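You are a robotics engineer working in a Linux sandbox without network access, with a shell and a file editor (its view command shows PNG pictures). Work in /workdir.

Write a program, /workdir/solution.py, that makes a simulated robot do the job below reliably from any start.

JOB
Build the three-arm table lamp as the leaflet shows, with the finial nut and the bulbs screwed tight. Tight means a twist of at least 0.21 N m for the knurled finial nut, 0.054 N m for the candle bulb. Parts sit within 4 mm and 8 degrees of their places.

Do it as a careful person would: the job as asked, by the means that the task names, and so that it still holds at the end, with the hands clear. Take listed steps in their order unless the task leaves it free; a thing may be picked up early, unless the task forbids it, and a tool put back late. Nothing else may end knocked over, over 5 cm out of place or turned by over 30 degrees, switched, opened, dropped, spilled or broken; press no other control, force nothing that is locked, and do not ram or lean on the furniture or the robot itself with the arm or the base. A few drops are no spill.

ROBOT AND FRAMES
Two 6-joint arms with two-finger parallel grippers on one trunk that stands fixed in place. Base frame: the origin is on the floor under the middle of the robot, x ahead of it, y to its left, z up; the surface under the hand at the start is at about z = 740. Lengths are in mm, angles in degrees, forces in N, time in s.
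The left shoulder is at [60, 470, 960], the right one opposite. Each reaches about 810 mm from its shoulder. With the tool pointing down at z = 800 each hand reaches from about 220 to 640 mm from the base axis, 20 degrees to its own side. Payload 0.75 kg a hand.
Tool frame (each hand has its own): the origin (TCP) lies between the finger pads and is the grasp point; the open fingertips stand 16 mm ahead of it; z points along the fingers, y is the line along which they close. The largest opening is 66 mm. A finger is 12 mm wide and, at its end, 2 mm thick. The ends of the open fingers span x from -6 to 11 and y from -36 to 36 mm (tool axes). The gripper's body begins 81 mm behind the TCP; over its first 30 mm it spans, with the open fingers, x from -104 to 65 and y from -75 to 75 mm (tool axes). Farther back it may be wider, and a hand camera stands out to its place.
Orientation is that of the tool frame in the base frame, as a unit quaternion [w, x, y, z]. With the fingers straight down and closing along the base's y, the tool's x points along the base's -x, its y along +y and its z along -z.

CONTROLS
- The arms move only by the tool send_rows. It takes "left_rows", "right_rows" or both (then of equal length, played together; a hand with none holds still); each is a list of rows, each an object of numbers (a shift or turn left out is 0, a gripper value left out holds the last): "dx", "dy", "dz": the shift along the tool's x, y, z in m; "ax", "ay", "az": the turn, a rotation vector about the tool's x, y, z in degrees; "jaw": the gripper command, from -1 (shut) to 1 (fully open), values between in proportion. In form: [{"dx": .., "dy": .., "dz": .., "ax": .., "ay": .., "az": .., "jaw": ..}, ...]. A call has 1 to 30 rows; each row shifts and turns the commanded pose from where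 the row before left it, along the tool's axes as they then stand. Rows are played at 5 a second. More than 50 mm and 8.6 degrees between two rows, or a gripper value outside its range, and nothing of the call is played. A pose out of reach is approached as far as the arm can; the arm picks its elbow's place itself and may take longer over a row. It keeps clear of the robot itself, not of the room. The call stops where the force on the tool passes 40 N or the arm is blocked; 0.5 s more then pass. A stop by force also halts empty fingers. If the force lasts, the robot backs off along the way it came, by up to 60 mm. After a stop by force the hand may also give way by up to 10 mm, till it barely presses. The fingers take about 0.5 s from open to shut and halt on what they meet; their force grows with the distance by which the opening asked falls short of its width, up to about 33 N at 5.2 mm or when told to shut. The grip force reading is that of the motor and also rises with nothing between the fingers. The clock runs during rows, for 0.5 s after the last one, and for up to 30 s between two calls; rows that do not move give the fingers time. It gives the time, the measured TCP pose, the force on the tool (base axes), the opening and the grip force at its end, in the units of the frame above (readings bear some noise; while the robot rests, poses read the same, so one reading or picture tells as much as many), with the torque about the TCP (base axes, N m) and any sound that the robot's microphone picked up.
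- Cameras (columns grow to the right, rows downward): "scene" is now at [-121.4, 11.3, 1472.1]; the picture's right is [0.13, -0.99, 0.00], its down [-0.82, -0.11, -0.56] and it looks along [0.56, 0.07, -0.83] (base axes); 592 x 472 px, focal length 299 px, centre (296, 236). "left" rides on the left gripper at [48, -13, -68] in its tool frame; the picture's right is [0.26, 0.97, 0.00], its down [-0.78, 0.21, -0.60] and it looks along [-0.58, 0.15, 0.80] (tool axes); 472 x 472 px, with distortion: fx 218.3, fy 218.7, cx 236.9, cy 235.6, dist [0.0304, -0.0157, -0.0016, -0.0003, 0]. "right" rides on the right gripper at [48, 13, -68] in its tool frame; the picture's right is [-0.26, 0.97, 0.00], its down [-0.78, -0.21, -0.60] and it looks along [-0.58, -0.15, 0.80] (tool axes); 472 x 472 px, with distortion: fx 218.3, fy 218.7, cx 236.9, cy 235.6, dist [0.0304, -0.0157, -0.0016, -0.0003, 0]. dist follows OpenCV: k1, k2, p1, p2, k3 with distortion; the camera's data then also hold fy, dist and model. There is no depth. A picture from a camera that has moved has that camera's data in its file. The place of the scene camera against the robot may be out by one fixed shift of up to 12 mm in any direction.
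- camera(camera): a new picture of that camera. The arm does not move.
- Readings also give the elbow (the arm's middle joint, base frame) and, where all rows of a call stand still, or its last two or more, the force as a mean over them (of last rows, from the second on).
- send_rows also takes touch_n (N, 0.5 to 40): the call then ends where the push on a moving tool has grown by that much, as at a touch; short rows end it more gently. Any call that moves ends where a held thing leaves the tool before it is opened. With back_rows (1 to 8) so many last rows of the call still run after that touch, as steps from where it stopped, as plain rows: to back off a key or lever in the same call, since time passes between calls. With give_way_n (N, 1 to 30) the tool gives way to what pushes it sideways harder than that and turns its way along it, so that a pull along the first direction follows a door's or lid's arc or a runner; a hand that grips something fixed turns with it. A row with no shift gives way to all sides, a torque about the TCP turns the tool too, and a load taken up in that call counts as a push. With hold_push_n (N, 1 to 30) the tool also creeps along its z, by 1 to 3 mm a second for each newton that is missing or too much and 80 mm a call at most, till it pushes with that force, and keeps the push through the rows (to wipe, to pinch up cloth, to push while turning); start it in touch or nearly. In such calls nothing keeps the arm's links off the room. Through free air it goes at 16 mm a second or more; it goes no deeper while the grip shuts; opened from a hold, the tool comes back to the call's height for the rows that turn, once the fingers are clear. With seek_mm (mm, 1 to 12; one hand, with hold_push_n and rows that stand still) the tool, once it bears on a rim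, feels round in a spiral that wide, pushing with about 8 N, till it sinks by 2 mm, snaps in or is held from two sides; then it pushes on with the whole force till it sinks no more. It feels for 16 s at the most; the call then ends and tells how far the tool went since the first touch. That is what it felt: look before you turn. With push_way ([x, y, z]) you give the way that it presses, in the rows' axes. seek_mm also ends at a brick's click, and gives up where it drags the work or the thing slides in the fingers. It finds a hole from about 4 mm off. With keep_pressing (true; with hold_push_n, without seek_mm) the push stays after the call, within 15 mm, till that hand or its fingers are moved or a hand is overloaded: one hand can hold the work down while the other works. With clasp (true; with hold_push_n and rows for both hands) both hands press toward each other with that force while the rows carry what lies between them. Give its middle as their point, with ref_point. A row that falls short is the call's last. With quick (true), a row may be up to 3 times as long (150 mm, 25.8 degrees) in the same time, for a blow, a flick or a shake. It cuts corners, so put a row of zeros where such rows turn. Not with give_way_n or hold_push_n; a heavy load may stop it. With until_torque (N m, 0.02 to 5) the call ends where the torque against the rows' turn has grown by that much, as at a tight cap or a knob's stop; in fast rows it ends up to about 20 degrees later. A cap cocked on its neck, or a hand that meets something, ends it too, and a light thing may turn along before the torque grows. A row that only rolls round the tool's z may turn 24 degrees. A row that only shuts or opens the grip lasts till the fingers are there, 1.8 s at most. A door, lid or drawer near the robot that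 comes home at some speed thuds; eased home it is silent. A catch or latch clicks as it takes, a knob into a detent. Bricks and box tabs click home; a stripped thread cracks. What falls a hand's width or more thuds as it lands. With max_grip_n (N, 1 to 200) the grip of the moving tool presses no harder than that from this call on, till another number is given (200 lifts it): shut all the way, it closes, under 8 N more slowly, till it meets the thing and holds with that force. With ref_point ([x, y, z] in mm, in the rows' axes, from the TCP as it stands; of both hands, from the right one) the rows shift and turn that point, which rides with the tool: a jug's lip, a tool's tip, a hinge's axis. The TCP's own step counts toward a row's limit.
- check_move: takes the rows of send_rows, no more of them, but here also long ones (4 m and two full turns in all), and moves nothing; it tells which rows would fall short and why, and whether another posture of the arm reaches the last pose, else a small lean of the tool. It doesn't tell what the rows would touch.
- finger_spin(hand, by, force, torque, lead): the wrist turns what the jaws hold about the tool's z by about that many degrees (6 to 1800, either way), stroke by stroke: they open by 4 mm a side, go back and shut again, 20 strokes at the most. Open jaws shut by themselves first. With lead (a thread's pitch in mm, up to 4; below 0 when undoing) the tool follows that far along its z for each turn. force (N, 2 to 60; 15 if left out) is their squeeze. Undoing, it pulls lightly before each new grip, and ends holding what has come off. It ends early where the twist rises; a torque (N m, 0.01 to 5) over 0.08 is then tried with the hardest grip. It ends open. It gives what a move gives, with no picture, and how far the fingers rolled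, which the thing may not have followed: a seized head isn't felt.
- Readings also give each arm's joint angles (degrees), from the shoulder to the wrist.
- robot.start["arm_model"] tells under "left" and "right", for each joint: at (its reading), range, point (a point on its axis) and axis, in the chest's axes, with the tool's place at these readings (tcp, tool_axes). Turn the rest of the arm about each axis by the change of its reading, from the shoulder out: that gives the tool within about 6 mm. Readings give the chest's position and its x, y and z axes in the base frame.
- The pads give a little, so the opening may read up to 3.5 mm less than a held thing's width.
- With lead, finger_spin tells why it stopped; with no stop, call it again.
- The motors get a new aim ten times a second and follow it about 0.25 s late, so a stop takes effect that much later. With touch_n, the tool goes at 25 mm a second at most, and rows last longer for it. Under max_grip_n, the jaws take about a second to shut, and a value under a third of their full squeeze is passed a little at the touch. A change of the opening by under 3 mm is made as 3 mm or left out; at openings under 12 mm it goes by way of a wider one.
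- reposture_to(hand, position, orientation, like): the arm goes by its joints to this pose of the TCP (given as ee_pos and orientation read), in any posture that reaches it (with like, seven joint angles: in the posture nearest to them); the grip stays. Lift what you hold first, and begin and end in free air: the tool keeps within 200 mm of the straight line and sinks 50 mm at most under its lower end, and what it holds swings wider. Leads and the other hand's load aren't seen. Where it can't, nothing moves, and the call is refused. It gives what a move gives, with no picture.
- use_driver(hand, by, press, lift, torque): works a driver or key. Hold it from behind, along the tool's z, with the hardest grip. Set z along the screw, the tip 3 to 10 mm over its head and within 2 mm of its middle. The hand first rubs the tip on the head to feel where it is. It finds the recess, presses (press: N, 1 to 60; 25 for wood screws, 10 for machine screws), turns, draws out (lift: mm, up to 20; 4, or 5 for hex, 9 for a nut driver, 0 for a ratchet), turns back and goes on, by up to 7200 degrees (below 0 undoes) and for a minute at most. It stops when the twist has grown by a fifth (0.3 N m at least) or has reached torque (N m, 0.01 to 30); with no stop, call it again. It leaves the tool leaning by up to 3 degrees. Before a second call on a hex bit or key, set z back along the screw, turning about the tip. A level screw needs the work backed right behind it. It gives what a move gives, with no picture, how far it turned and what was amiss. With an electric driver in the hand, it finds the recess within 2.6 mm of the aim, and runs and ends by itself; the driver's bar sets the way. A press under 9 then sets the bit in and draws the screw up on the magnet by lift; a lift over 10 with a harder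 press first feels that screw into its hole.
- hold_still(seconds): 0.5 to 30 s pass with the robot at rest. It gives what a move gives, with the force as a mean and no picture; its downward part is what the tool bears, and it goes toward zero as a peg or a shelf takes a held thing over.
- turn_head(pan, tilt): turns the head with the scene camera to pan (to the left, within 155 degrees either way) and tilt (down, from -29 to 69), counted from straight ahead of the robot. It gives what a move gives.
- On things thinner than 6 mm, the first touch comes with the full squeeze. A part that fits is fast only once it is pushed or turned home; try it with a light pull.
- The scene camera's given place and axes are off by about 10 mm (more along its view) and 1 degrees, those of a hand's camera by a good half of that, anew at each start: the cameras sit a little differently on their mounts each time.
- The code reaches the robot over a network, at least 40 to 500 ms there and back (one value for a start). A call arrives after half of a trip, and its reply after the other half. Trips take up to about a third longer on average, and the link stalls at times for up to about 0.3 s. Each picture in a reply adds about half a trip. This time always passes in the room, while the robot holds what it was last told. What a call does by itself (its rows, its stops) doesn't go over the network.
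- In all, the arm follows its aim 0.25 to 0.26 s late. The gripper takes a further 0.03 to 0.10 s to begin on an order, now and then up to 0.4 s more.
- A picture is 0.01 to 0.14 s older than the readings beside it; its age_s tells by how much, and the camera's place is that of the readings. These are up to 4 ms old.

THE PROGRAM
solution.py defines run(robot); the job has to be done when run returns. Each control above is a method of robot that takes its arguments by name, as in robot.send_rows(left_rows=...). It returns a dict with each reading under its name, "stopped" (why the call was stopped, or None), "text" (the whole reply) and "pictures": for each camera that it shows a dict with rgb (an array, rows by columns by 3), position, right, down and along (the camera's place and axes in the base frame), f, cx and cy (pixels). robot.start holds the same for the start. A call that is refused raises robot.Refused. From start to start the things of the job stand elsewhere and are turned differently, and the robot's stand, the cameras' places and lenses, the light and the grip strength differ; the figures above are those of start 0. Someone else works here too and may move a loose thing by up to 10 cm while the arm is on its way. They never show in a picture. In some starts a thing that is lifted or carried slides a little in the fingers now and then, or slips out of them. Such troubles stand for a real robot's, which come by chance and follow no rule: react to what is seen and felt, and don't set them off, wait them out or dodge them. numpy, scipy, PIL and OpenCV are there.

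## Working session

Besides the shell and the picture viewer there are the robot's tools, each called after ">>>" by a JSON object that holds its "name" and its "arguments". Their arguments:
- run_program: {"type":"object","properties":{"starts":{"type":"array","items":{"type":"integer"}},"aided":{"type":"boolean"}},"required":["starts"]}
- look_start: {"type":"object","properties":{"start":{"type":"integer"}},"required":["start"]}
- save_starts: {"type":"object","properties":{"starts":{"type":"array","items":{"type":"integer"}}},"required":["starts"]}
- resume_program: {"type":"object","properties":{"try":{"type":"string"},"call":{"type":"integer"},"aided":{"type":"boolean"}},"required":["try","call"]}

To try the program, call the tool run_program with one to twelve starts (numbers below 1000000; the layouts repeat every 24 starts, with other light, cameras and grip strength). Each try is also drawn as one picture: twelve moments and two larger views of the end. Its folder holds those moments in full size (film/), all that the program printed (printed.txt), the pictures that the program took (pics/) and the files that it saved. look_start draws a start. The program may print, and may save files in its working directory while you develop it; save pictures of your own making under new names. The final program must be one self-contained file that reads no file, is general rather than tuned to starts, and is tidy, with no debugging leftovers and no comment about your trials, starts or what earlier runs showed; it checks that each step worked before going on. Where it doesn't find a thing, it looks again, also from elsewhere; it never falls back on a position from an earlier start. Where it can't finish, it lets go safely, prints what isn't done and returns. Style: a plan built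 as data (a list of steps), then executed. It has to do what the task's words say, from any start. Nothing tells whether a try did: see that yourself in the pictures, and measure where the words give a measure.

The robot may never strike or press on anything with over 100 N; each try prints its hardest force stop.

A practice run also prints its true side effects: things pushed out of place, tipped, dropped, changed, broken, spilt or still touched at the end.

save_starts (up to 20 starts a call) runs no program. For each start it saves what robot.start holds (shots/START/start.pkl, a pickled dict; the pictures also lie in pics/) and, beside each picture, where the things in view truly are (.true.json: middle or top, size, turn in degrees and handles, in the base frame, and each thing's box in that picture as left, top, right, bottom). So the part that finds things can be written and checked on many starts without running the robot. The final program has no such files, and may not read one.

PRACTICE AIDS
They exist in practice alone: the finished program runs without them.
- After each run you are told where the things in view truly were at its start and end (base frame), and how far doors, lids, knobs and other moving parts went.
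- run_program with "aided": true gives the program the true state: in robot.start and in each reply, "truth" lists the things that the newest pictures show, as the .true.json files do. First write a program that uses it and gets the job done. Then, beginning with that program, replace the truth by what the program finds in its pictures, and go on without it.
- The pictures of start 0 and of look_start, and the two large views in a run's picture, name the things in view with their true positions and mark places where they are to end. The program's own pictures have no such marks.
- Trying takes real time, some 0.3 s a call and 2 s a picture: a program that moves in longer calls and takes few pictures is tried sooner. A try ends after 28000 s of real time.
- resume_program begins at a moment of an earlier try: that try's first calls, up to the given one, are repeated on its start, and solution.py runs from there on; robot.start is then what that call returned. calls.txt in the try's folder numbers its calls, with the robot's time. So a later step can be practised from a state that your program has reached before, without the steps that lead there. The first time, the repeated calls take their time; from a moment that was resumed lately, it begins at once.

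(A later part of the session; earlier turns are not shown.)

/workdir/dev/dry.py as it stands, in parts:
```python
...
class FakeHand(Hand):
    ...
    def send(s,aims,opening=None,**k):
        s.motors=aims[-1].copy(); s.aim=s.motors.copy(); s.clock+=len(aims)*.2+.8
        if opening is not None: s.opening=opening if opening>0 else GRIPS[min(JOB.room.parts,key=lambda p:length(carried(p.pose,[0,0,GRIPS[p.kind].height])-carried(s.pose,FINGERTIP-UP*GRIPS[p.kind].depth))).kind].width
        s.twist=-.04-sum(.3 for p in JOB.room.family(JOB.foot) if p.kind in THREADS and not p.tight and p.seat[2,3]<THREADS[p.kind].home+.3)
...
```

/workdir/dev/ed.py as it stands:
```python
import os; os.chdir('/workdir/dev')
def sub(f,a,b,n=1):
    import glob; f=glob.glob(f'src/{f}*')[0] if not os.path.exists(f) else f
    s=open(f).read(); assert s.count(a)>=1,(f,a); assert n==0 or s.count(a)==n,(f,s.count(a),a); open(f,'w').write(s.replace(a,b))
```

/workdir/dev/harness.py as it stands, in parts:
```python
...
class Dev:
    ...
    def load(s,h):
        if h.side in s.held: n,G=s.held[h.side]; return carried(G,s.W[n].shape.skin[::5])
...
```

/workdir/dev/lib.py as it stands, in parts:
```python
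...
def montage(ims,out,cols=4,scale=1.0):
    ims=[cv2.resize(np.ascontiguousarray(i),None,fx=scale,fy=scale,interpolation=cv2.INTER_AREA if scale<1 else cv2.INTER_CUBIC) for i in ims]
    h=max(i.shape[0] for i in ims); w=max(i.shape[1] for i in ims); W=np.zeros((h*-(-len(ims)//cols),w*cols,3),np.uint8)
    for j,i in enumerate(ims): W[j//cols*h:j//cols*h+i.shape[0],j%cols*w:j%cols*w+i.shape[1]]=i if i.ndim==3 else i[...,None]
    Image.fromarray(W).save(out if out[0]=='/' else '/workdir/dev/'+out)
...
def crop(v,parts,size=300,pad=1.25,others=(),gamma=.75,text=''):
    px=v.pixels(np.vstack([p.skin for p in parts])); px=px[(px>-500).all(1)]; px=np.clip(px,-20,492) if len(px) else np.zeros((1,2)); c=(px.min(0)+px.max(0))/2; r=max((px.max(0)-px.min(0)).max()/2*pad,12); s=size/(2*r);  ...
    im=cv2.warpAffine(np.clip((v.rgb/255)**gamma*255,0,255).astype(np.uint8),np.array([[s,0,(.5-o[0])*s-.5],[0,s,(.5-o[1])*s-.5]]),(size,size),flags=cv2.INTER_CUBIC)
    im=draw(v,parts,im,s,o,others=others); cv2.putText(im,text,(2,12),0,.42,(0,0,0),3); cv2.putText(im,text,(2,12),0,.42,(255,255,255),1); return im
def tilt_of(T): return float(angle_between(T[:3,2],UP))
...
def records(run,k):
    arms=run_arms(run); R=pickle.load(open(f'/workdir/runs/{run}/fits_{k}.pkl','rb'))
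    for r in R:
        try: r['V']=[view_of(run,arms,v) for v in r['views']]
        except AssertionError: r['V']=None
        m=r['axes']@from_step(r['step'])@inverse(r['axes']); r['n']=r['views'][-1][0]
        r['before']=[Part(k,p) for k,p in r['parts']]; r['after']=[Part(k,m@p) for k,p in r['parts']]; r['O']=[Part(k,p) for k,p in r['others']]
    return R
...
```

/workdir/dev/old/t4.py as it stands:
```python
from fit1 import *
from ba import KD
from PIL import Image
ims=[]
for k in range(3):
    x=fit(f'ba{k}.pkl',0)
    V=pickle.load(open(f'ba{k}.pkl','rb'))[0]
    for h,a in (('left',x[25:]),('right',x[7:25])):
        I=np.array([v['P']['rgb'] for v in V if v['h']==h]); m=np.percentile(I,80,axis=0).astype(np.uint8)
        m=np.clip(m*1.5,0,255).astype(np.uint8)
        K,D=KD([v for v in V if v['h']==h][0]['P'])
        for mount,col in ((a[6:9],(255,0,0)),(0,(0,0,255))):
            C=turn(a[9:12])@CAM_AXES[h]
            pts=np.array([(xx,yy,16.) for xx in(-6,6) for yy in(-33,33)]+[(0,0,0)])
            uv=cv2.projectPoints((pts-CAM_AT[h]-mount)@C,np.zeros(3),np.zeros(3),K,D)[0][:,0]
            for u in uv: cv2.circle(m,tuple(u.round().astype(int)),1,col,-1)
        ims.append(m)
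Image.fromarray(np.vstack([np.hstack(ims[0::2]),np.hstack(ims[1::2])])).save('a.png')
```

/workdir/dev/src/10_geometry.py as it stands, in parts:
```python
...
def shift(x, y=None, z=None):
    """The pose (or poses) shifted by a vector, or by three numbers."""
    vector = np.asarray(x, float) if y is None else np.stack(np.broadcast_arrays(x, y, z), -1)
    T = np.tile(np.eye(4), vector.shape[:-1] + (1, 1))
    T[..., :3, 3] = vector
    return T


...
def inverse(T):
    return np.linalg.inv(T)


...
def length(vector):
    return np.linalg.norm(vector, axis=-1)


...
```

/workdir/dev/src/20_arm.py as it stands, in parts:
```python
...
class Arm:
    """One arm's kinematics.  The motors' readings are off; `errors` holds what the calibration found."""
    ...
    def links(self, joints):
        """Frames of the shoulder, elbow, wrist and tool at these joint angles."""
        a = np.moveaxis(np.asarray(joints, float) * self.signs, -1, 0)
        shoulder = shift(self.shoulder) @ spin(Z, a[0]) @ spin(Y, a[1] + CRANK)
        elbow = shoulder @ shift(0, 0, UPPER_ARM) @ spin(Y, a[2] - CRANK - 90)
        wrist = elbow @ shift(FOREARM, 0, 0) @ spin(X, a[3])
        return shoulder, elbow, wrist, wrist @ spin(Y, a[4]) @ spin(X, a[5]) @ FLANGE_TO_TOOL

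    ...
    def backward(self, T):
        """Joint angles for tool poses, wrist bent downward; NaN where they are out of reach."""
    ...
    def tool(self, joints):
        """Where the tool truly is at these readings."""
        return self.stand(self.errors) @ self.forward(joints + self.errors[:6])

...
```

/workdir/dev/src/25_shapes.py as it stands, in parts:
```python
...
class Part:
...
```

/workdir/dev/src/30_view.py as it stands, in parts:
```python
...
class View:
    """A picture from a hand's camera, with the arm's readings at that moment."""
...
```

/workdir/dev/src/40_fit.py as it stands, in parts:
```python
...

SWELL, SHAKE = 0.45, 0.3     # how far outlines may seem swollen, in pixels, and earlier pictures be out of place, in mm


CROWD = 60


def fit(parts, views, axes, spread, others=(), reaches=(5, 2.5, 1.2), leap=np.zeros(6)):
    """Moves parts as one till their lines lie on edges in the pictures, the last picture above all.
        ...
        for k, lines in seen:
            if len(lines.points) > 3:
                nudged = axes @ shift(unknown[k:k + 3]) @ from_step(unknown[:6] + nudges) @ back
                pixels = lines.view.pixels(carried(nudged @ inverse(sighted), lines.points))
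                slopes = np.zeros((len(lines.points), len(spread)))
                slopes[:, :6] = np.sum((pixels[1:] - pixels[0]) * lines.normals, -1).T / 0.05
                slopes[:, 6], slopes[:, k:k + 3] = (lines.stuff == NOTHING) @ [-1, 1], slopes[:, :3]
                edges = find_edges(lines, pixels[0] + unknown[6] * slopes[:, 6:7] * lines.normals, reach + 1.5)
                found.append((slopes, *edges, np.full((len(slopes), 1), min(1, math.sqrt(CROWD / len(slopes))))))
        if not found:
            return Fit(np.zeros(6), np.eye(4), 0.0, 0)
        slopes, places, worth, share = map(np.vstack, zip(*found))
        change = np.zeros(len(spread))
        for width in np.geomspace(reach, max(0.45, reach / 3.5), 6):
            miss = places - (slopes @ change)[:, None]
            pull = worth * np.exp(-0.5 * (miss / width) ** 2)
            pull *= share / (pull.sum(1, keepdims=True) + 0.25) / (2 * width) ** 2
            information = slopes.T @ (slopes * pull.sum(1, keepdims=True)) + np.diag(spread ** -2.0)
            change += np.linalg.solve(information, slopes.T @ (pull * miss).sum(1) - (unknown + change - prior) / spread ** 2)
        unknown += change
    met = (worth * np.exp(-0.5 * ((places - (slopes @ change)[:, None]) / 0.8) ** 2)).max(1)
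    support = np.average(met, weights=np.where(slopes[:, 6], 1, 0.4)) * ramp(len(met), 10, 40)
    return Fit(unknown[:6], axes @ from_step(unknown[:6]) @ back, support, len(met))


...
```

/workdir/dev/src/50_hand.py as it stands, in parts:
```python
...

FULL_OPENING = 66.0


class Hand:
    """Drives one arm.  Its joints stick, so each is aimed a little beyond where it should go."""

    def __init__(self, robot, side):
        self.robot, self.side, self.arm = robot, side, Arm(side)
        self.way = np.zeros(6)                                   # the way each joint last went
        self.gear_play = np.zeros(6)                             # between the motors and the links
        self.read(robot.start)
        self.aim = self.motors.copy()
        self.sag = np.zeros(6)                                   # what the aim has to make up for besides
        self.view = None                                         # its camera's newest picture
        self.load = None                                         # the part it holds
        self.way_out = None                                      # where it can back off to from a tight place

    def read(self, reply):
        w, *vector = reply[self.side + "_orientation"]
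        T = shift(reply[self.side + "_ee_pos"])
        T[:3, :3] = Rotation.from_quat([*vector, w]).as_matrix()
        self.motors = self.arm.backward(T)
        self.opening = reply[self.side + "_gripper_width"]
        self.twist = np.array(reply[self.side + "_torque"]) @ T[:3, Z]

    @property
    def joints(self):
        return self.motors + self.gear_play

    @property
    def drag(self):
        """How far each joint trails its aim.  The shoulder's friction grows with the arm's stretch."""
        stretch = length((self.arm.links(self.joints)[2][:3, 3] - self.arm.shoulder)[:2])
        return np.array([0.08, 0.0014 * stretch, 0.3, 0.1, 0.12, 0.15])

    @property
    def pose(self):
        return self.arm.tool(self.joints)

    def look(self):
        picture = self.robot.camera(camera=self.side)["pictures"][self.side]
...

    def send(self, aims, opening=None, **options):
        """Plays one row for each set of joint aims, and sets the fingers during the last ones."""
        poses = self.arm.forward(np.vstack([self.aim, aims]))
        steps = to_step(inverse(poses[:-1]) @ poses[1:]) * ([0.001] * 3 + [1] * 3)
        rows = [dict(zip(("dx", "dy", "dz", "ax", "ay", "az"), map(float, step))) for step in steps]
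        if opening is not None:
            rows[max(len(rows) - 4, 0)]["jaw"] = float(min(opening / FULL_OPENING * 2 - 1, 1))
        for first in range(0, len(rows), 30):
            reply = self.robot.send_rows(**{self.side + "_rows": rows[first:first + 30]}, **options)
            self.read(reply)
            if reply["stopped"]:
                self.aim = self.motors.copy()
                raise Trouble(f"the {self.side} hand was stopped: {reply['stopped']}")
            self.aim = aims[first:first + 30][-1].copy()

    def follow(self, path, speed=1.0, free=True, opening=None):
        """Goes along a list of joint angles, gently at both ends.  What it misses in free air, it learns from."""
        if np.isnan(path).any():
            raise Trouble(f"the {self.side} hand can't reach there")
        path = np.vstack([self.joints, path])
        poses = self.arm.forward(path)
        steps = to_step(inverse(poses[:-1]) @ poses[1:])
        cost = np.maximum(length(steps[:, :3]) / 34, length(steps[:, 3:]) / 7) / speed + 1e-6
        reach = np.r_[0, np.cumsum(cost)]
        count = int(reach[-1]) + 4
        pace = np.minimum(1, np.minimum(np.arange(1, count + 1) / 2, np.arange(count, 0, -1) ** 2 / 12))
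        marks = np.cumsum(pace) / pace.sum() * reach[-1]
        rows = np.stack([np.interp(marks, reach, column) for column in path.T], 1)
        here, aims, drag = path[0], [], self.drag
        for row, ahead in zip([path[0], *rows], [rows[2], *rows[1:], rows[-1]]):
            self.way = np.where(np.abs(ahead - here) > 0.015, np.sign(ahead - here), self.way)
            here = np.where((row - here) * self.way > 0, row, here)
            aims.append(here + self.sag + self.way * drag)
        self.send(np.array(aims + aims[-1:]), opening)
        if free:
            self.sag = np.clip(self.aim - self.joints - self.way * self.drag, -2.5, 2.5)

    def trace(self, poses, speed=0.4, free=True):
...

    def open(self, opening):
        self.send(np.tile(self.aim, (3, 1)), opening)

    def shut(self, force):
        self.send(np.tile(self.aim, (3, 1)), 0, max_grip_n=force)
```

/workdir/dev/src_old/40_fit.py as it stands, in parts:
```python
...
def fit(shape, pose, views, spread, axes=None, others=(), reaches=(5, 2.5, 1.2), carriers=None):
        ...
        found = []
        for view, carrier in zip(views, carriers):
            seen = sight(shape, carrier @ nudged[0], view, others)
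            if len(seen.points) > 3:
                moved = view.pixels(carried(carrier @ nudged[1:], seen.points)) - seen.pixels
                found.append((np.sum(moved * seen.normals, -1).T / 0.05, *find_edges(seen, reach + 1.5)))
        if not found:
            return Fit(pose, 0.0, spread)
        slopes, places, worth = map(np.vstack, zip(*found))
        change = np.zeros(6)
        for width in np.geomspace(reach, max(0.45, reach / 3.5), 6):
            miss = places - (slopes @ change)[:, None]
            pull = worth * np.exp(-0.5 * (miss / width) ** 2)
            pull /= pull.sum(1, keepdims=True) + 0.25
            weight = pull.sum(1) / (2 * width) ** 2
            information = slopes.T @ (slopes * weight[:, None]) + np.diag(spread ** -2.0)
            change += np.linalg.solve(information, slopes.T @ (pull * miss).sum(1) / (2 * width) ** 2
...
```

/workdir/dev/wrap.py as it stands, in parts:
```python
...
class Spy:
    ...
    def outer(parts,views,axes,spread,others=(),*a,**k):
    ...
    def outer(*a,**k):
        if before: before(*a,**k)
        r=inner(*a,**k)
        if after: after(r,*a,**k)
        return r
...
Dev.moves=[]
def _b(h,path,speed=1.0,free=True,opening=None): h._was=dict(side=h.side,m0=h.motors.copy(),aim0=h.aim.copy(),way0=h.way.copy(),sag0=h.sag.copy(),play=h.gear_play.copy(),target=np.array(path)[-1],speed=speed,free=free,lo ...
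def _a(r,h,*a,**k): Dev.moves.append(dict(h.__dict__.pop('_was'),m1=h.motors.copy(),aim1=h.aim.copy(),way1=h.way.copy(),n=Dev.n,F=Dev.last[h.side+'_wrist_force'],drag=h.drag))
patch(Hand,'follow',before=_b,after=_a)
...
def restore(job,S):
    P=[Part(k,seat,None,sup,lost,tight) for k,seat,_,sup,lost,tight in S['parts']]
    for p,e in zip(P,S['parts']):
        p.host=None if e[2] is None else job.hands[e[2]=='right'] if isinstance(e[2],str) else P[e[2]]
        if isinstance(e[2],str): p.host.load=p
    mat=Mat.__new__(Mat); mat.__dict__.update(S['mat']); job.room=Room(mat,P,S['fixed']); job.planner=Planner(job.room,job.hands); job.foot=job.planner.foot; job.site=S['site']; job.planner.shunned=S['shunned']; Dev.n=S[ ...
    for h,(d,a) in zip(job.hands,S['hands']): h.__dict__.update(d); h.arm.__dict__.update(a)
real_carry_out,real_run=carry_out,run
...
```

```bash
cd /workdir/dev; export OPENBLAS_NUM_THREADS=1; ls ../runs/041_start0; cat > t5.py <<'E'
from lib import *
for run in ['042_start0']:
    M=pickle.load(open(f'/workdir/runs/{run}/moves.pkl','rb')); print(run,len(M))
    for m in M[:70]:
        a=Arm(m['side']); q=m['m1']; st=length((a.links(q)[2][:3,3]-a.shoulder)[:2])
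        print(m['side'][0],m['free'],m['load'],f'{st:.0f}','dq',np.round(m['m1']-m['m0'],1),'way',m['way1'].astype(int),'lag',np.round(m['aim1']-m['m1'],2))
E
python3 t5.py | cut -c1-200 | head -120
```

```text
calls.txt
film
film.png
fits_1.pkl
log.txt
pics
printed.txt
solution.py
state_1.pkl
tour.pkl
views
042_start0 41
l True None 238 dq [ -34.1  -32.5   12.7  -31.9   45.3 -137.5] way [-1 -1  1 -1  1 -1] lag [ 0.17 -0.16 -0.21 -0.95  0.48 -0.23]
r True None 496 dq [   8.1   18.6  -37.5  -29.3   48.  -136.4] way [ 1  1 -1 -1  1 -1] lag [ 0.08  0.58 -0.6  -0.39  0.42 -0.51]
r True None 499 dq [-0.4  0.6  4.   0.6 -3.5 -1.5] way [-1  1  1  1 -1 -1] lag [-0.02  0.46  0.39 -0.3  -0.27  0.05]
r True None 502 dq [  0.    0.  -11.3  -0.2  11.7   0.8] way [ 1 -1 -1 -1  1  1] lag [ 0.25 -1.67  0.4  -0.41 -0.39  0.19]
r True None 498 dq [ 0.3 -1.1  6.  -0.  -5.5  0.1] way [ 1 -1  1  1 -1 -1] lag [ 0.09 -1.44  0.63 -0.12 -0.35 -0.34]
r True None 498 dq [ -0.4   0.9 -11.8   0.   12.    0.1] way [-1  1 -1 -1  1  1] lag [ 0.09  0.    0.37 -0.41 -0.19  0.03]
r True None 498 dq [ 0.2 -0.2  5.9 -0.1 -5.3  0. ] way [ 1  1  1 -1 -1  1] lag [ 0.19  0.08  0.48 -0.4  -0.1   0.05]
r True None 499 dq [ -0.1  -0.2 -11.6   0.   12.1   0.3] way [-1 -1 -1  1  1  1] lag [-0.09 -1.52  0.15 -0.18 -0.28  0.11]
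r True None 498 dq [-0.3 -0.5  4.9  0.3 -5.2  0. ] way [-1 -1  1  1 -1  1] lag [ 0.07 -1.39  1.17 -0.46 -0.67  0.15]
r True None 499 dq [ -9.6   1.  -13.3  14.  -12.4 -27.8] way [-1  1 -1  1 -1 -1] lag [ 0.   -0.57  0.51 -0.47 -0.7  -0.37]
r True None 495 dq [-0.2 -1.4  5.5  0.6 -4.7 -2. ] way [-1 -1  1  1 -1 -1] lag [ 0.12 -1.59  1.06 -0.57 -0.9   0.02]
r True None 495 dq [  0.1   0.9 -11.5  -1.8  10.7   4.1] way [ 1  1 -1 -1  1  1] lag [ 0.33  0.12 -0.29 -0.66  0.16  0.04]
r True None 497 dq [ 0.   0.   4.4  0.6 -3.7 -2. ] way [ 1  1  1  1 -1 -1] lag [ 0.35  0.01  0.7  -0.41 -0.46  0.1 ]
r True None 498 dq [ -0.3   0.3 -11.9  -1.2  11.3   3.8] way [-1 -1 -1 -1  1  1] lag [ 0.25 -1.79  0.47 -0.79 -0.52  0.4 ]
r True None 496 dq [ 0.1 -1.   5.7  0.1 -5.  -1.3] way [ 1 -1  1  1 -1 -1] lag [ 0.37 -1.66  1.28 -0.31 -1.03  0.02]
r True None 495 dq [ -0.    0.9 -11.8  -1.2  10.6   3.5] way [-1  1 -1 -1  1  1] lag [-0.08  0.07 -0.05 -0.75  0.14  0.35]
r True None 496 dq [-0.3 -0.1  4.7  0.3 -3.5 -1.2] way [-1  1  1  1 -1 -1] lag [-0.08  0.11  0.65 -0.53 -0.61 -0.04]
r True None 310 dq [ -9.3 -36.2  47.2 -18.7   4.4  51.9] way [-1 -1  1 -1  1  1] lag [ 0.42 -0.89  0.7  -1.24 -0.15  1.36]
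r True None 309 dq [ 0.7  1.5  3.8 -0.8 -4.8  1.5] way [ 1  1  1 -1 -1  1] lag [ 0.43  0.43  0.23 -1.09 -0.21  1.29]
r True None 313 dq [-0.  -4.2 -8.2  0.  12.7 -0.3] way [-1 -1 -1  1  1 -1] lag [-0.02 -0.63 -0.1  -0.59 -0.25  0.33]
r True None 312 dq [-0.2  1.3  3.2  0.2 -4.7 -0.3] way [-1  1  1  1 -1 -1] lag [-0.06  0.38  0.83 -0.67 -0.96  0.36]
r True None 311 dq [ 0.  -4.6 -7.   0.  11.8 -0.6] way [ 1 -1 -1 -1  1 -1] lag [ 0.13 -0.51 -0.41 -0.91 -0.03  0.37]
r True None 312 dq [ 0.1  1.5  2.4 -0.  -4.   0. ] way [ 1  1  1 -1 -1  1] lag [ 0.13  0.47  0.41 -1.08 -0.46  1.  ]
r True None 315 dq [-0.1 -4.3 -7.2  0.  12.1 -0.6] way [-1 -1 -1  1  1 -1] lag [-0.04 -0.93  0.27 -0.71 -0.58  0.6 ]
r True None 311 dq [-0.   0.8  3.8  0.4 -5.5  0.2] way [ 1  1  1  1 -1  1] lag [ 0.16  0.19  0.85 -1.12 -0.55  0.92]
r True None 400 dq [ 25.7  13.7 -23.1  13.3   1.9 -52.1] way [ 1  1 -1  1  1 -1] lag [ 0.07 -0.07  0.64 -0.28 -0.74  0.03]
r True None 398 dq [-0.   1.3  3.1  1.2 -4.8 -1.6] way [-1  1  1  1 -1 -1] lag [-0.15  0.18  1.17  0.11 -0.9  -0.07]
r True None 400 dq [ 0.  -3.9 -6.  -1.4 10.5  2.6] way [ 1 -1 -1 -1  1  1] lag [-0.   -1.43  0.58 -0.51 -0.62  0.39]
r True None 397 dq [-0.1  0.8  2.7  0.4 -4.3 -1. ] way [ 1  1  1  1 -1 -1] lag [ 0.07  0.17  1.05 -0.45 -0.79  0.12]
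r True None 398 dq [ 0.  -4.5 -5.2 -2.3  9.9  3.1] way [ 1 -1 -1 -1  1  1] lag [ 0.16 -1.   -0.02 -0.84 -0.22  0.95]
r True None 400 dq [ 0.1  1.6  1.5  0.  -3.4 -0.2] way [ 1  1  1  1 -1 -1] lag [ 0.19  0.24  1.18 -0.15 -1.02  0.28]
r True None 398 dq [-0.  -4.5 -5.2 -1.6 10.   3. ] way [-1 -1 -1 -1  1  1] lag [-0.19 -1.    0.11 -0.6  -0.6   0.49]
r True None 398 dq [-0.2  1.3  1.8  0.6 -3.9 -1.4] way [-1  1  1  1 -1 -1] lag [-0.2   0.47  1.01 -0.51 -1.08  0.38]
r True None 438 dq [-19.3   0.1 -22.4 -15.7  25.8  46.1] way [-1 -1 -1 -1  1  1] lag [ 0.06 -1.53  0.67 -0.96 -0.75  0.73]
r True None 433 dq [ 0.4 -0.2  4.2 -0.2 -4.3  0.3] way [ 1 -1  1 -1 -1  1] lag [ 0.12 -1.41  0.98 -1.14 -1.04  0.7 ]
r True None 434 dq [-0.4 -1.1 -8.4  0.2 10.9 -0.7] way [-1 -1 -1  1  1 -1] lag [ 0.06 -1.38  0.17 -1.05 -0.44  0.62]
r True None 433 dq [ 0.2  0.6  3.3 -0.4 -4.1  0.7] way [ 1  1  1 -1 -1  1] lag [ 0.17  0.07  0.87 -1.04 -0.63  0.7 ]
r True None 436 dq [-0.1 -1.9 -8.9  0.4 11.3 -0.3] way [-1 -1 -1  1  1 -1] lag [-0.11 -1.58  0.74 -0.74 -0.56  0.1 ]
r True None 433 dq [-0.   0.2  4.   0.3 -4.3 -0.7] way [-1  1  1  1 -1 -1] lag [-0.16 -0.17  1.43 -1.05 -1.13  0.74]
r True None 436 dq [-0.1 -2.1 -8.2 -0.1 10.2  0.1] way [ 1 -1 -1 -1  1 -1] lag [ 0.1  -1.8   0.85 -1.19 -0.64  0.66]
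r True None 432 dq [ 0.  -0.   4.1 -0.1 -4.2  0.4] way [ 1  1  1 -1 -1  1] lag [ 0.2  -0.12  1.05 -1.13 -0.85  0.72]
```

```bash
cd /workdir/dev; export OPENBLAS_NUM_THREADS=1; cat t4.py; cat refine.py | head -60; grep -n "bead" ../runs/040_start0/log.txt | head -40 | cut -c1-180
```

```text
exec(open('refine.py').read())
D={k:setup(k) for k in('stem','bead','hub','cover','nut','pan','shade','bulb','foot')}
for SWELL,CROWD in ((.01,1000),(.45,1000),(.45,60),(.9,60)):
  print('swell',SWELL,'crowd',CROWD); rng=np.random.default_rng(0)
  for kind,(part,V,O) in D.items():
    E=[]
    for v in V:
        c=carried(part.pose,(0,0,160)) if kind=='foot' else part.middle
        if kind=='foot' and v.number>70: continue
        w=unit(c-v.eye); x=unit(np.cross(w,UP)); R=np.array([x,np.cross(w,x),w])
        for _ in range(2):
            off=rng.normal(0,1.5,3); P=Part(kind,shift(off)@part.pose); tl=.3 if kind=='foot' else 2
            f=fit([P],[v],shift(c+off),[1.5,1.5,1.5,tl,tl,0],O,(7,4,2,1.2)); E.append([*(R@(off+f.step[:3])),length(f.step[3:5]),f.support])
    E=np.array(E); print(f'  {kind:6s} rms',np.sqrt((E[:,:4]**2).mean(0)),'depth bias',E[:,2].mean().round(2),'sup',E[:,4].min().round(2),np.median(E[:,4]).round(2))
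exec(open('/workdir/dev/lib.py').read())
RUN='041_start0'; ARMS=run_arms(RUN); ST=pickle.load(open(f'/workdir/runs/{RUN}/state_1.pkl','rb')); TOUR=[t for t in pickle.load(open(f'/workdir/runs/{RUN}/tour.pkl','rb')) if t[2][0]<272]
ALL=[Part(k,p) for k,p,*_ in ST['parts']]
racks=[Part('rack',shift(*p.pose[:2,3],MAT_TOP)@spin(Z,bearing(p.pose[:3,0]))) for p in ALL if p.kind=='arm']
def setup(kind):
    T=[t for t in TOUR if t[0]==kind]; part=ALL[T[0][1]]; V=[view_of(RUN,ARMS,t[2]) for t in T]; O=[p for p in ALL+racks if p is not part]
    for v in V: v.place()
    tilt=3 if kind in('bulb','shade','arm') else 0.1
    part.move(fit([part],V,part.pose@shift(part.shape.middle),[2,2,2,tilt,tilt,3*(kind in('hub','arm'))],O,(7,4,2.5,2)).motion)
    return part,V,O
def nudge(v,motion): v.camera=inverse(motion)@v.camera; v.eye=v.camera[:3,3]
def lateral(part,V,O):
    out=[]
    for v in V:
        ax=v.camera.copy(); ax[:3,3]=part.middle; w=unit(part.middle-v.eye); x=unit(np.cross(ax[:3,1],w)); ax[:3,:3]=np.c_[x,np.cross(w,x),w]
        f=fit([part],[v],ax,[1.5,1.5,.01,.01,.01,.2],O,(6,3,2,1.5)); nudge(v,f.motion); out.append(f.step[:2])
    return np.array(out)
def rect(v,part,s=8,pad=4,zr=None,R=None,over=True):
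    e=carried(inverse(part.pose),v.eye); el=np.degrees(np.arctan2(e[2]-part.shape.middle[2],np.hypot(*e[:2])))
    T=part.pose@spin(Z,bearing(e)+90)@spin(X,90); R=R or part.shape.box[1,0]+pad; zr=zr or (part.shape.box[0,2]-pad,part.shape.box[1,2]+pad)
    im=ortho(v,T,(-R,R),zr,s,.7).copy(); L=sight(v,[(part.shape,part.pose)],[]); 
    if over:
        q=carried(inverse(T),L.points); ey=carried(inverse(T),v.eye); q=ey+(q-ey)*(ey[2]/(ey[2]-q[:,2]))[:,None]
        for p in q: cv2.circle(im,(int((p[0]+R)*s*16),int((zr[1]-p[1])*s*16)),16,(255,0,0),-1,cv2.LINE_AA,4)
    cv2.putText(im,f'{v.number} el {el:.0f}',(2,12),0,.45,(255,255,255),1); return im
def elev(v,part):
    e=carried(inverse(part.pose),v.eye); return np.degrees(np.arctan2(e[2]-part.shape.middle[2],np.hypot(*e[:2])))
def refine(kind,bodies,fixed,rounds=(3,2.5,2,1.5,1.5,1.2,1.2),data=None,sig=0.8):
    """bodies: list of Lathe or other; fixed: function(body index, vertex, axis)->sigma"""
    SHAPES[kind]=Shape(*bodies); groups=data or [setup(kind)]
    lat=[i for i,b in enumerate(bodies) if isinstance(b,Lathe)]; off=dict(zip(lat,np.cumsum([0]+[2*len(bodies[i].outline) for i in lat])))
    x0=np.concatenate([bodies[i].outline.ravel() for i in lat]); x=x0.copy(); N=len(x)
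    sg=np.array([fixed(i,*bodies[i].outline[k],a) for i in lat for k in range(len(bodies[i].outline)) for a in (0,1)],float); sg=np.where(sg<0,sig,np.maximum(sg,1e-3))
    for part,V,O in groups: lateral(part,V,O)
    nv=sum(len(g[1]) for g in groups); acc=np.zeros(3*nv+6*len(groups))
    for reach in rounds:
        rows=[]; j=0
        for g,(part,V,O) in enumerate(groups):
          for v in V:
            L=sight(v,[(part.shape,part.pose)],[(p.shape,p.pose) for p in O]); j+=1
            if len(L.points)<4: continue
            px=v.pixels(L.points); pl,w=find_edges(L,px,reach+1.5)
            G=np.stack([np.sum((v.pixels(L.points+.05*e)-px)*L.normals,1)/.05 for e in np.eye(3)],1)   # px per mm of room shift
            J=np.zeros((len(px),N+len(acc))); loc=carried(inverse(part.pose),L.points); Gl=G@part.pose[:3,:3]; best=np.full(len(px),.05)
            for i in lat:
                b=bodies[i]; q=loc-b.at; rz=np.c_[np.hypot(q[:,0],q[:,1]),q[:,2]]; t=np.clip(np.sum((rz[:,None]-b.outline)*b.runs,-1)/np.maximum(np.sum(b.runs**2,-1),1e-9),0,1)
                d=length(b.outline+t[...,None]*b.runs-rz[:,None]); k=d.argmin(1); n=np.arange(len(k)); m=d[n,k]<best; best=np.minimum(best,d[n,k]); t=t[n,k]
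                gr=np.c_[np.sum(Gl[:,:2]*unit(q[:,:2]),1),Gl[:,2]]; J[m,:N]=0
                for kk,ww in ((k,1-t),((k+1)%len(b.outline),t)):
                    for a in (0,1): J[n[m],off[i]+2*kk[m]+a]+=(ww*gr[:,a])[m]
            J[:,N+3*j-3:N+3*j]=G; J[:,N+3*nv+6*g:N+3*nv+6*g+3]=G; J[:,N+3*nv+6*g+3:N+3*nv+6*g+6]=np.radians(np.cross(L.points-part.middle,G))
            rows.append((J,pl,w))
        J,pl,w=map(np.vstack,zip(*rows)); tl=2 if kind in('bulb','arm') else .15
        S=np.r_[sg,np.full(3*nv,.4),np.tile([3,3,3,tl,tl,2],len(groups))]; cur=np.r_[x-x0,acc]; ch=np.zeros(len(S))
        for width in np.geomspace(reach,max(.5,reach/3),6):
            miss=pl-(J@ch)[:,None]; pull=w*np.exp(-.5*(miss/width)**2); pull/=(pull.sum(1,keepdims=True)+.25)*(2*width)**2
            H=J.T@(J*pull.sum(1,keepdims=True))+np.diag(S**-2.); ch+=np.linalg.solve(H,J.T@(pull*miss).sum(1)-(cur+ch)/S**2)
        x+=ch[:N]; acc[:3*nv]+=ch[N:N+3*nv]; j=0
        for i in lat: bodies[i]=Lathe(bodies[i].stuff,x[off[i]:off[i]+2*len(bodies[i].outline)].reshape(-1,2),bodies[i].at)
        SHAPES[kind]=Shape(*bodies)
26:  48    116 found foot:0.61 bead:0.56 arm:0.40 arm:0.40 arm:0.37 pan:0.72 cover:0.67 sleeve:0.66 sleeve:0.66 bulb:0.63 sleeve:0.62 bulb:0.62 bulb:0.62 pan:0.58 pan:0.56 nut:0.56
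61:  74    207 STEP 2 mount bead cpu 30
62:  74    207  plan bead loose [407.9  26.3 764.7] -> [522.3 -41.7 820.2] right lean 22 camera down cost 3 [55.5 55.5]
64:  76    212    locate bead [-0.9 -0.8 -0.2  0.1 -0.0 -0.0] sup 0.57 n 106 true [400.0  21.0 764.0] tilt 0 relerr [-2.3 -3.8  1.3] 0.0s
66:  78    215    locate bead [-0.0  0.4 -0.7  0.2 -0.0 -0.0] sup 0.48 n 203 true [400.0  21.0 764.0] tilt 0 relerr [-2.4 -3.4  0.6] 0.0s
68:  80    219    locate bead [ 0.0  0.3 -0.5  0.1 -0.0  0.0] sup 0.43 n 297 true [400.0  21.0 764.0] tilt 0 relerr [-2.3 -3.1  0.1] 0.0s
72:  84    228    examine bead [ 0.1 -0.3 -0.8 -0.2  1.4  0.0] sup 0.27 n 81 true [400.0  22.0 807.0] tilt 1 relerr [-3.1 -4.4  0.5] 0.3s
73:  84    228  plan bead held [406.3  25.9 806.7] -> [522.3 -41.7 820.2] right lean 24 camera down cost 1 [ 0.0 55.5]
75:  86    232    examine bead [ 0.1  0.0 -0.1  0.1 -0.1 -0.0] sup 0.28 n 82 true [514.0 -49.0 953.0] tilt 1 relerr [-1.1 -1.7  2.3] 0.3s
79:  89    238    examine bead [ 0.1  0.0 -0.1 -0.0  0.1  0.0] sup 0.30 n 83 true [515.0 -48.0 937.0] tilt 1 relerr [-1.4 -2.1  2.7] 0.3s
82:  91    242    examine bead [ 0.0  0.0 -0.1 -0.0  0.1  0.0] sup 0.26 n 82 true [514.0 -45.0 924.0] tilt 1 relerr [-1.3 -4.6  3.2] 0.3s
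85:  93    246    examine bead [-0.1 -0.1  0.1 -0.1  0.9  0.0] sup 0.28 n 81 true [515.0 -45.0 924.0] tilt 1 relerr [-1.6 -2.7  3.3] 0.3s
89:  96    252    examine bead [ 0.0 -0.0  0.0 -0.1  0.4  0.1] sup 0.26 n 82 true [513.0 -47.0 932.0] tilt 0 relerr [-0.8 -2.3  2.4] 0.3s
92:  98    256    examine bead [ 0.0  0.0 -0.0 -0.2  0.1  0.1] sup 0.27 n 83 true [515.0 -48.0 926.0] tilt 1 relerr [-0.9 -3.6  2.7] 0.3s
95: 100    260    examine bead [-0.5 -0.0  0.6  0.1  3.6 -0.0] sup 0.23 n 83 true [517.0 -45.0 924.0] tilt 4 relerr [-1.1 -3.1  2.9] 0.3s
99: 103    266    examine bead [-0.6 -0.1  0.6  0.1  3.4 -0.0] sup 0.25 n 84 true [515.0 -46.0 934.0] tilt 6 relerr [-0.4 -2.1  2.7] 0.3s
102: 105    270    examine bead [-0.4 -0.0  0.4 -0.2  3.5  0.1] sup 0.23 n 83 true [516.0 -48.0 923.0] tilt 6 relerr [-1.5 -2.1  2.4] 0.3s
105: 107    274    examine bead [-1.3 -0.2  0.1 -0.3  1.2  0.1] sup 0.18 n 82 true [515.0 -43.0 920.0] tilt 24 relerr [-0.5 -2.3  2.9] 0.3s
109: 110    280    examine bead [-0.8 -0.1 -0.0 -0.2  2.0  0.1] sup 0.18 n 82 true [515.0 -46.0 940.0] tilt 26 relerr [-0.8 -1.5  2.7] 0.3s
112: 112    284    examine bead [-1.3 -0.1 -0.1 -0.1  0.6  0.0] sup 0.16 n 82 true [514.0 -46.0 929.0] tilt 26 relerr [-0.5 -1.4  3.3] 0.3s
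115: 114    289    examine bead [-1.3 -0.2  0.7  0.1  1.5 -0.1] sup 0.17 n 82 true [514.0 -45.0 917.0] tilt 26 relerr [-0.0 -0.8  2.0] 0.3s
118: 116    294    examine bead [-6.3 -0.3 -7.2  0.2 14.7 -0.1] sup 0.16 n 53 true [513.0 -50.0 853.0] tilt 2 relerr [ 1.5  5.4 -6.4] 0.3s
122: 119    303    examine bead [-6.8 -0.1 -6.5  0.0 14.5 -0.0] sup 0.17 n 65 true [511.0 -55.0 960.0] tilt 2 relerr [-0.8  8.9 -7.3] 0.3s
125: 121    307    examine bead [-7.3 -0.3 -7.1  0.0 15.9 -0.0] sup 0.16 n 65 true [511.0 -56.0 945.0] tilt 2 relerr [-1.0  8.3 -5.7] 0.3s
128: 123    311    examine bead [-7.3 -0.3 -7.2  0.0 15.7 -0.1] sup 0.16 n 65 true [511.0 -55.0 932.0] tilt 3 relerr [-0.5  7.5 -6.6] 0.3s
131: 125    317    examine bead [ 1.0  0.4  0.6  0.4 -0.0 -0.1] sup 0.06 n 57 true [510.0 -69.0 880.0] tilt 89 relerr [  5.7  15.5 -45.0] 0.3s
134: 126    324 TROUBLE the bead won't go on
135: 126    324  plan bead held [523.3 -41.0 943.6] -> [518.6 -41.5 819.4] right lean 25 camera down cost 1 [ 0.0 55.5]
137: 128    327    examine bead [-1.2  0.1 -0.5 -0.0  2.1  0.0] sup 0.06 n 61 true [ 498.0  -60.0 1001.0] tilt 90 relerr [ 12.4  11.8 -40.9] 0.2s
141: 131    333    examine bead [ 0.7  0.2  0.4  0.3 -1.1 -0.1] sup 0.04 n 61 true [498.0 -61.0 980.0] tilt 90 relerr [ 11.5  12.0 -41.7] 0.2s
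144: 133    336    examine bead [ 0.9  0.1  0.2  0.1 -1.3 -0.0] sup 0.04 n 61 true [499.0 -60.0 970.0] tilt 90 relerr [ 10.8  11.6 -42.2] 0.2s
147: 135    341    examine bead [-0.6 -0.2 -0.0 -0.1 -0.3  0.0] sup 0.04 n 61 true [497.0 -61.0 954.0] tilt 89 relerr [ 12.0  11.7 -40.8] 0.2s
150: 137    346 TROUBLE the bead has left the fingers
152: 138    352  SEARCH bead [518.4 -43.3 832.0]
184: 198    509 TROUBLE the bead isn't to be found
185: 198    509  SEARCH bead [518.4 -43.3 832.0]
217: 258    666 TROUBLE the bead isn't to be found
218: 258    666  SEARCH bead [518.4 -43.3 832.0]
250: 318    822 TROUBLE the bead isn't to be found
251: 318    822  SEARCH bead [518.4 -43.3 832.0]
```

View /workdir/runs/040_start3/crops_1.jpg

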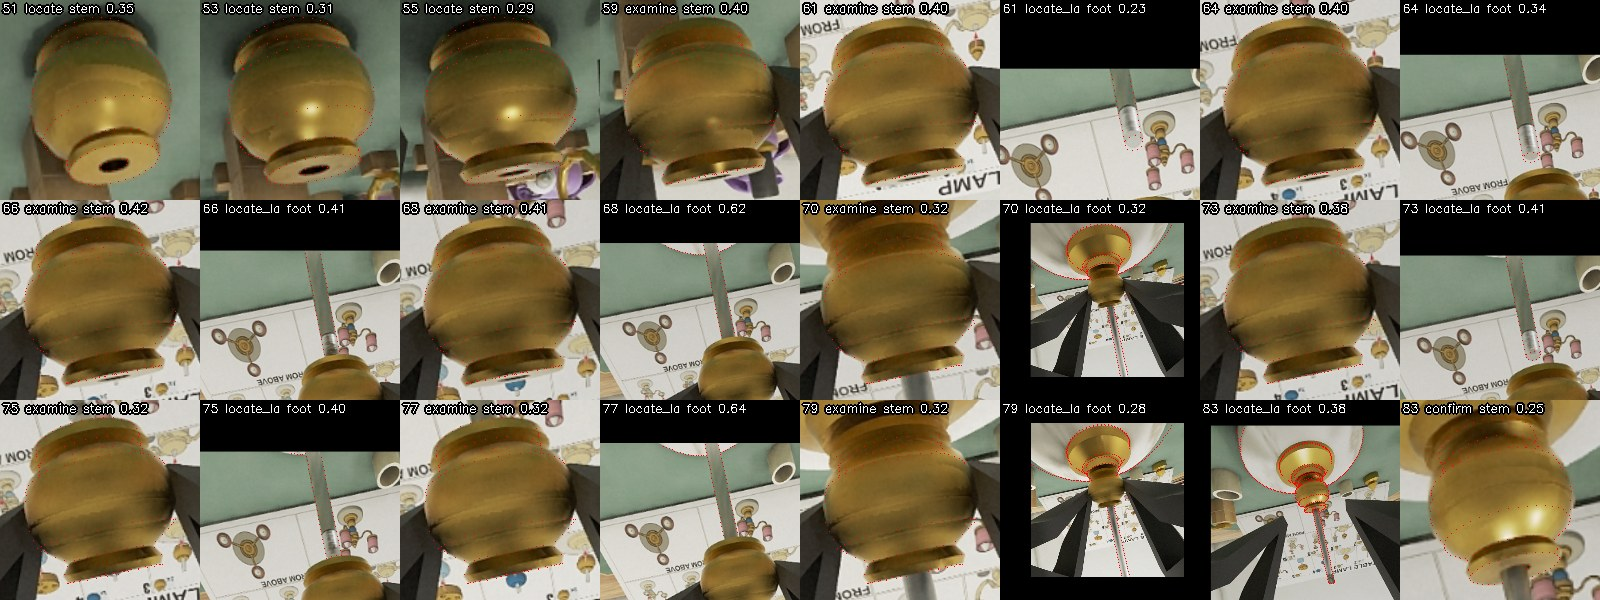

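```bash
cd /workdir/dev; export OPENBLAS_NUM_THREADS=1; cat > t5.py <<'E'
from lib import *
ims=[]
for run,ns in (('040_start0',(78,80,84,89,91,102,107,114)),('040_start3',(87,89,93,98))):
    for r in records(run,2):
        if r['n'] in ns and r['parts'][0][0]=='bead' and r['V']:
            P=r['before']; v=r['V'][-1]
            f=fit(P,[v],r['axes'],[1.5,.5,1.5,1,4,1],r['O'],(7,4,2,1.2)); A=[Part('bead',f.motion@P[0].pose)]
            t=[t for t in r['truth'] if t['name']=='china bead'][0]
            print(run,r['n'],f.step,round(f.support,2),round(tilt_of(A[0].pose),1),t['tilt'])
            ims.append(crop(v,A,400,1.15,text=f"{r['n']} {f.support:.2f}"))
montage(ims,'a.png',4)
E
python3 t5.py
```

```text
040_start3 93 [-1.01  0.15  0.96  0.1  -2.22 -0.05] 0.11 1.6 0
```

View /workdir/dev/a.png

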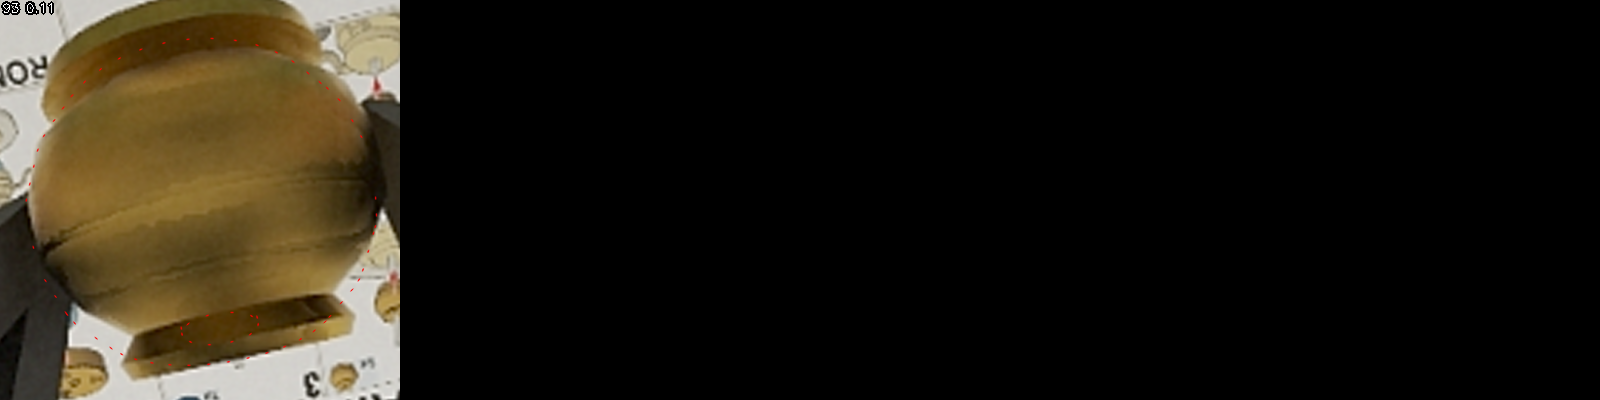

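```bash
cd /workdir/dev; cp -r src src_041; cat > e1.py <<'E'
exec(open('ed.py').read())
sub('40','''SWELL, SHAKE = 0.45, 0.3     # how far outlines may seem swollen, in pixels, and earlier pictures be out of place, in mm


CROWD = 60
''','''SWELL, SHAKE = 0.45, 0.3     # how far outlines may seem swollen, in pixels, and earlier pictures be out of place, in mm
''')
sub('40','''                found.append((slopes, *edges, np.full((len(slopes), 1), min(1, math.sqrt(CROWD / len(slopes))))))
''','''                found.append((slopes, *edges))
''')
sub('40','slopes, places, worth, share = map','slopes, places, worth = map')
sub('40','pull *= share / (pull.sum(1, keepdims=True) + 0.25) / (2 * width) ** 2','pull /= (pull.sum(1, keepdims=True) + 0.25) * (2.4 * width) ** 2')

s=open('src/50_hand.py').read()
a=s.index('FULL_OPENING = 66.0'); b=s.index('    def send(self')
s=s[:a]+'''FULL_OPENING = 66.0
JITTER = np.diag([0.07, 0.09, 0.08, 0.1, 0.1, 0.15]) ** 2 + np.outer(*[[0, 0, 0.2, 0, -0.2, 0]] * 2)   # of a stop


class Hand:
    """Drives one arm.  Its joints sag and stick, so each is aimed a little beyond where it should go."""

    def __init__(self, robot, side):
        self.robot, self.side, self.arm = robot, side, Arm(side)
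        self.read(robot.start)
        self.aim = self.motors.copy()
        self.trim = np.zeros(6)                      # from the tool's reading to the camera's, which is finer
        self.way = np.zeros(6)                       # the way each joint last went
        self.lag = np.r_[np.zeros(6), np.ones(6)]    # each joint's sag, and its friction over the usual one
        self.doubt = np.diag([0.5] * 6 + [0.25] * 6) ** 2
        self.view = None                             # its camera's newest picture
        self.load = None                             # the part it holds
        self.way_out = None                          # where it can back off to from a tight place

    def read(self, reply):
        w, *vector = reply[self.side + "_orientation"]
        T = shift(reply[self.side + "_ee_pos"])
        T[:3, :3] = Rotation.from_quat([*vector, w]).as_matrix()
        self.motors = self.arm.backward(T)
        self.opening = reply[self.side + "_gripper_width"]
        self.twist = np.array(reply[self.side + "_torque"]) @ T[:3, Z]

    @property
    def joints(self):
        return self.motors + self.trim

    @property
    def pose(self):
        return self.arm.tool(self.joints)

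    def trailing(self, joints):
        """The matrix that turns `lag` into how far the joints trail their aims.  The shoulder's grows with stretch."""
        stretch = length((self.arm.links(joints)[2][:3, 3] - self.arm.shoulder)[:2])
        return np.c_[np.eye(6), np.diag(self.way * [0.08, 0.0017 * stretch, 0.3, 0.1, 0.15, 0.15])]

    def learn(self):
        """Learns from how far the joints trail at a stop in free air."""
        trailing = self.trailing(self.joints)
        gain = self.doubt @ trailing.T @ inverse(trailing @ self.doubt @ trailing.T + JITTER)
        self.lag += gain @ np.clip(self.aim - self.motors - trailing @ self.lag, -1.5, 1.5)
        self.doubt -= gain @ trailing @ self.doubt

    def unsettle(self, degrees):
        self.doubt += np.diag([degrees] * 6 + [degrees / 10] * 6) ** 2

    def look(self):
        picture = self.robot.camera(camera=self.side)["pictures"][self.side]
        camera = shift(picture["position"])
        camera[:3, :3] = Rotation.from_matrix(np.array([picture[key] for key in ("right", "down", "along")]).T).as_matrix()
        self.trim = self.arm.backward(camera @ inverse(self.arm.given_mount)) - self.motors
        self.view = View(self.arm, picture, self.joints, self.opening)
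        return self.view

'''+s[b:]
open('src/50_hand.py','w').write(s)
sub('50','''        here, aims, drag = path[0], [], self.drag
''','''        here, aims = path[0], []
''')
sub('50','''            aims.append(here + self.sag + self.way * drag)
        self.send(np.array(aims + aims[-1:]), opening)
        if free:
            self.sag = np.clip(self.aim - self.joints - self.way * self.drag, -2.5, 2.5)
''','''            aims.append(here - self.trim + self.trailing(here) @ self.lag)
        self.unsettle(min(0.025 + 0.015 * reach[-1] * speed * 2, 0.4))
        self.send(np.array(aims + aims[-1:]), opening)
        if free:
            self.learn()
''')
sub('50','0.025 + 0.015 * reach[-1] * speed * 2','0.025 + 0.03 * reach[-1] * speed')
sub('50','''    def open(self, opening):
        self.send(np.tile(self.aim, (3, 1)), opening)

    def shut(self, force):
        self.send(np.tile(self.aim, (3, 1)), 0, max_grip_n=force)''','''    def open(self, opening):
        self.unsettle(0.08)
        self.send(np.tile(self.aim, (3, 1)), opening)

    def shut(self, force):
        self.unsettle(0.08)
        self.send(np.tile(self.aim, (3, 1)), 0, max_grip_n=force)''')
sub('wrap.py',"sag0=h.sag.copy(),play=h.gear_play.copy()","lag0=h.lag.copy(),trim=h.trim.copy()")
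sub('wrap.py',",drag=h.drag))","))")
sub('wrap.py',"for h,(d,a) in zip(job.hands,S['hands']): h.__dict__.update(d);","for h,(d,a) in zip(job.hands,S['hands']): h.__dict__.update(d); h.trim=d.get('trim',d.get('gear_play'));")
E
python3 e1.py; grep -n "sag\|gear_play\|drag" src/*.py dry.py; cat dry.py
```

```text
src/50_hand.py:10:    """Drives one arm.  Its joints sag and stick, so each is aimed a little beyond where it should go."""
src/50_hand.py:18:        self.lag = np.r_[np.zeros(6), np.ones(6)]    # each joint's sag, and its friction over the usual one
dry.py:7:        s.side,s.arm=side,Arm(side); s.gear_play=np.zeros(6); s.motors=SURVEY[-1].copy(); s.aim=s.motors.copy(); s.way=np.zeros(6); s.sag=np.zeros(6); s.opening=66; s.load=s.view=s.way_out=None; s.twist=0; s.clock=0; s.pics=0
dry.py:8:    drag=np.zeros(6)
import lib,sys,time
from lib import *
PIC=dict(rgb=np.zeros((472,472,3),np.uint8),f=218.3,fy=218.7,cx=236.9,cy=235.6,dist=[0.0304,-0.0157,-0.0016,-0.0003,0])
verbose='-v' in sys.argv; LOG=[]
class FakeHand(Hand):
    def __init__(s,robot,side):
        s.side,s.arm=side,Arm(side); s.gear_play=np.zeros(6); s.motors=SURVEY[-1].copy(); s.aim=s.motors.copy(); s.way=np.zeros(6); s.sag=np.zeros(6); s.opening=66; s.load=s.view=s.way_out=None; s.twist=0; s.clock=0; s.pics=0
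    drag=np.zeros(6)
    def send(s,aims,opening=None,**k):
        s.motors=aims[-1].copy(); s.aim=s.motors.copy(); s.clock+=len(aims)*.2+.8
        if opening is not None: s.opening=opening if opening>0 else GRIPS[min(JOB.room.parts,key=lambda p:length(carried(p.pose,[0,0,GRIPS[p.kind].height])-carried(s.pose,FINGERTIP-UP*GRIPS[p.kind].depth))).kind].width
        s.twist=-.04-sum(.3 for p in JOB.room.family(JOB.foot) if p.kind in THREADS and not p.tight and p.seat[2,3]<THREADS[p.kind].home+.3)
    def look(s):
        s.pics+=1; s.clock+=.4; s.view=View(s.arm,PIC,s.joints,s.opening); return s.view
lib.Hand=FakeHand
lib.fit=lambda *a,**k:Fit(np.zeros(6),np.eye(4),.6,100)
lib.best_fit=lib.fit
nl=Planner.next_leg
def next_leg(s,part,goal):
    t=time.time(); tr,leg=nl(s,part,goal); held=part.host in s.hands
    if not held:
        lean=angle_between((part.pose@tr.grasp)[:3,2],-UP); LOG.append(f"{part.kind}{'' if leg.host else '>' if leg is goal else '~'}:{tr.hand.side[0]}{lean:.0f}/{tr.cost:.0f}"+(f'[{time.time()-t:.0f}s]' if time.time()-t>3 else ''))
    if verbose: print(part.kind,'held' if held else 'loose',part.middle,'->',leg.pose[:3,3],tr.hand.side,round(tr.cost,1),tr.openings,round(time.time()-t,1))
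    return tr,leg
Planner.next_leg=next_leg
sv=Worker.shove
def shove(s,h,m,mo,sp): LOG.append(f'shove-{m.kind}{bearing(mo[-1][:3,0]):.0f}'); sv(s,h,m,mo,sp)
Worker.shove=shove
def layout(n):
    if os.path.exists(f'room_{n}.pkl'): return room_of(n)
ims=[]
for n in map(int,[a for a in sys.argv[2:] if a!='-v']):
    room,arms=layout(n); JOB=job=Job(None); t=time.process_time(); LOG.clear()
    for h,a in zip(job.hands,arms): h.arm.__dict__.update(a)
    job.room=room; job.planner=Planner(room,job.hands); job.foot=job.planner.foot; f0=job.foot.pose[:2,3]; im=None
    for step in PLAN[1:]:
        try: job.regroup(); getattr(job,step[0])(*step[1:])
        except Trouble as e:
            LOG.append(f'FAIL {step} {e}')
            import traceback; tb=e.__traceback__; fr={}
            while tb: fr[tb.tb_frame.f_code.co_name]=tb.tb_frame.f_locals; tb=tb.tb_next
            if verbose: exec(open('why.py').read())
            break
        if step==('face_arms',): im=topview(room,text=str(n))
    ims.append(im if im is not None else topview(room,text=f'{n} fail'))
    print(n,f0.round(),'->',job.site[:2] if job.site is not None else None,'cpu',round(time.process_time()-t),'sim',round(sum(h.clock for h in job.hands)),'pics',sum(h.pics for h in job.hands),' '.join(LOG),flush=True)
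montage(ims,sys.argv[1],3)
```

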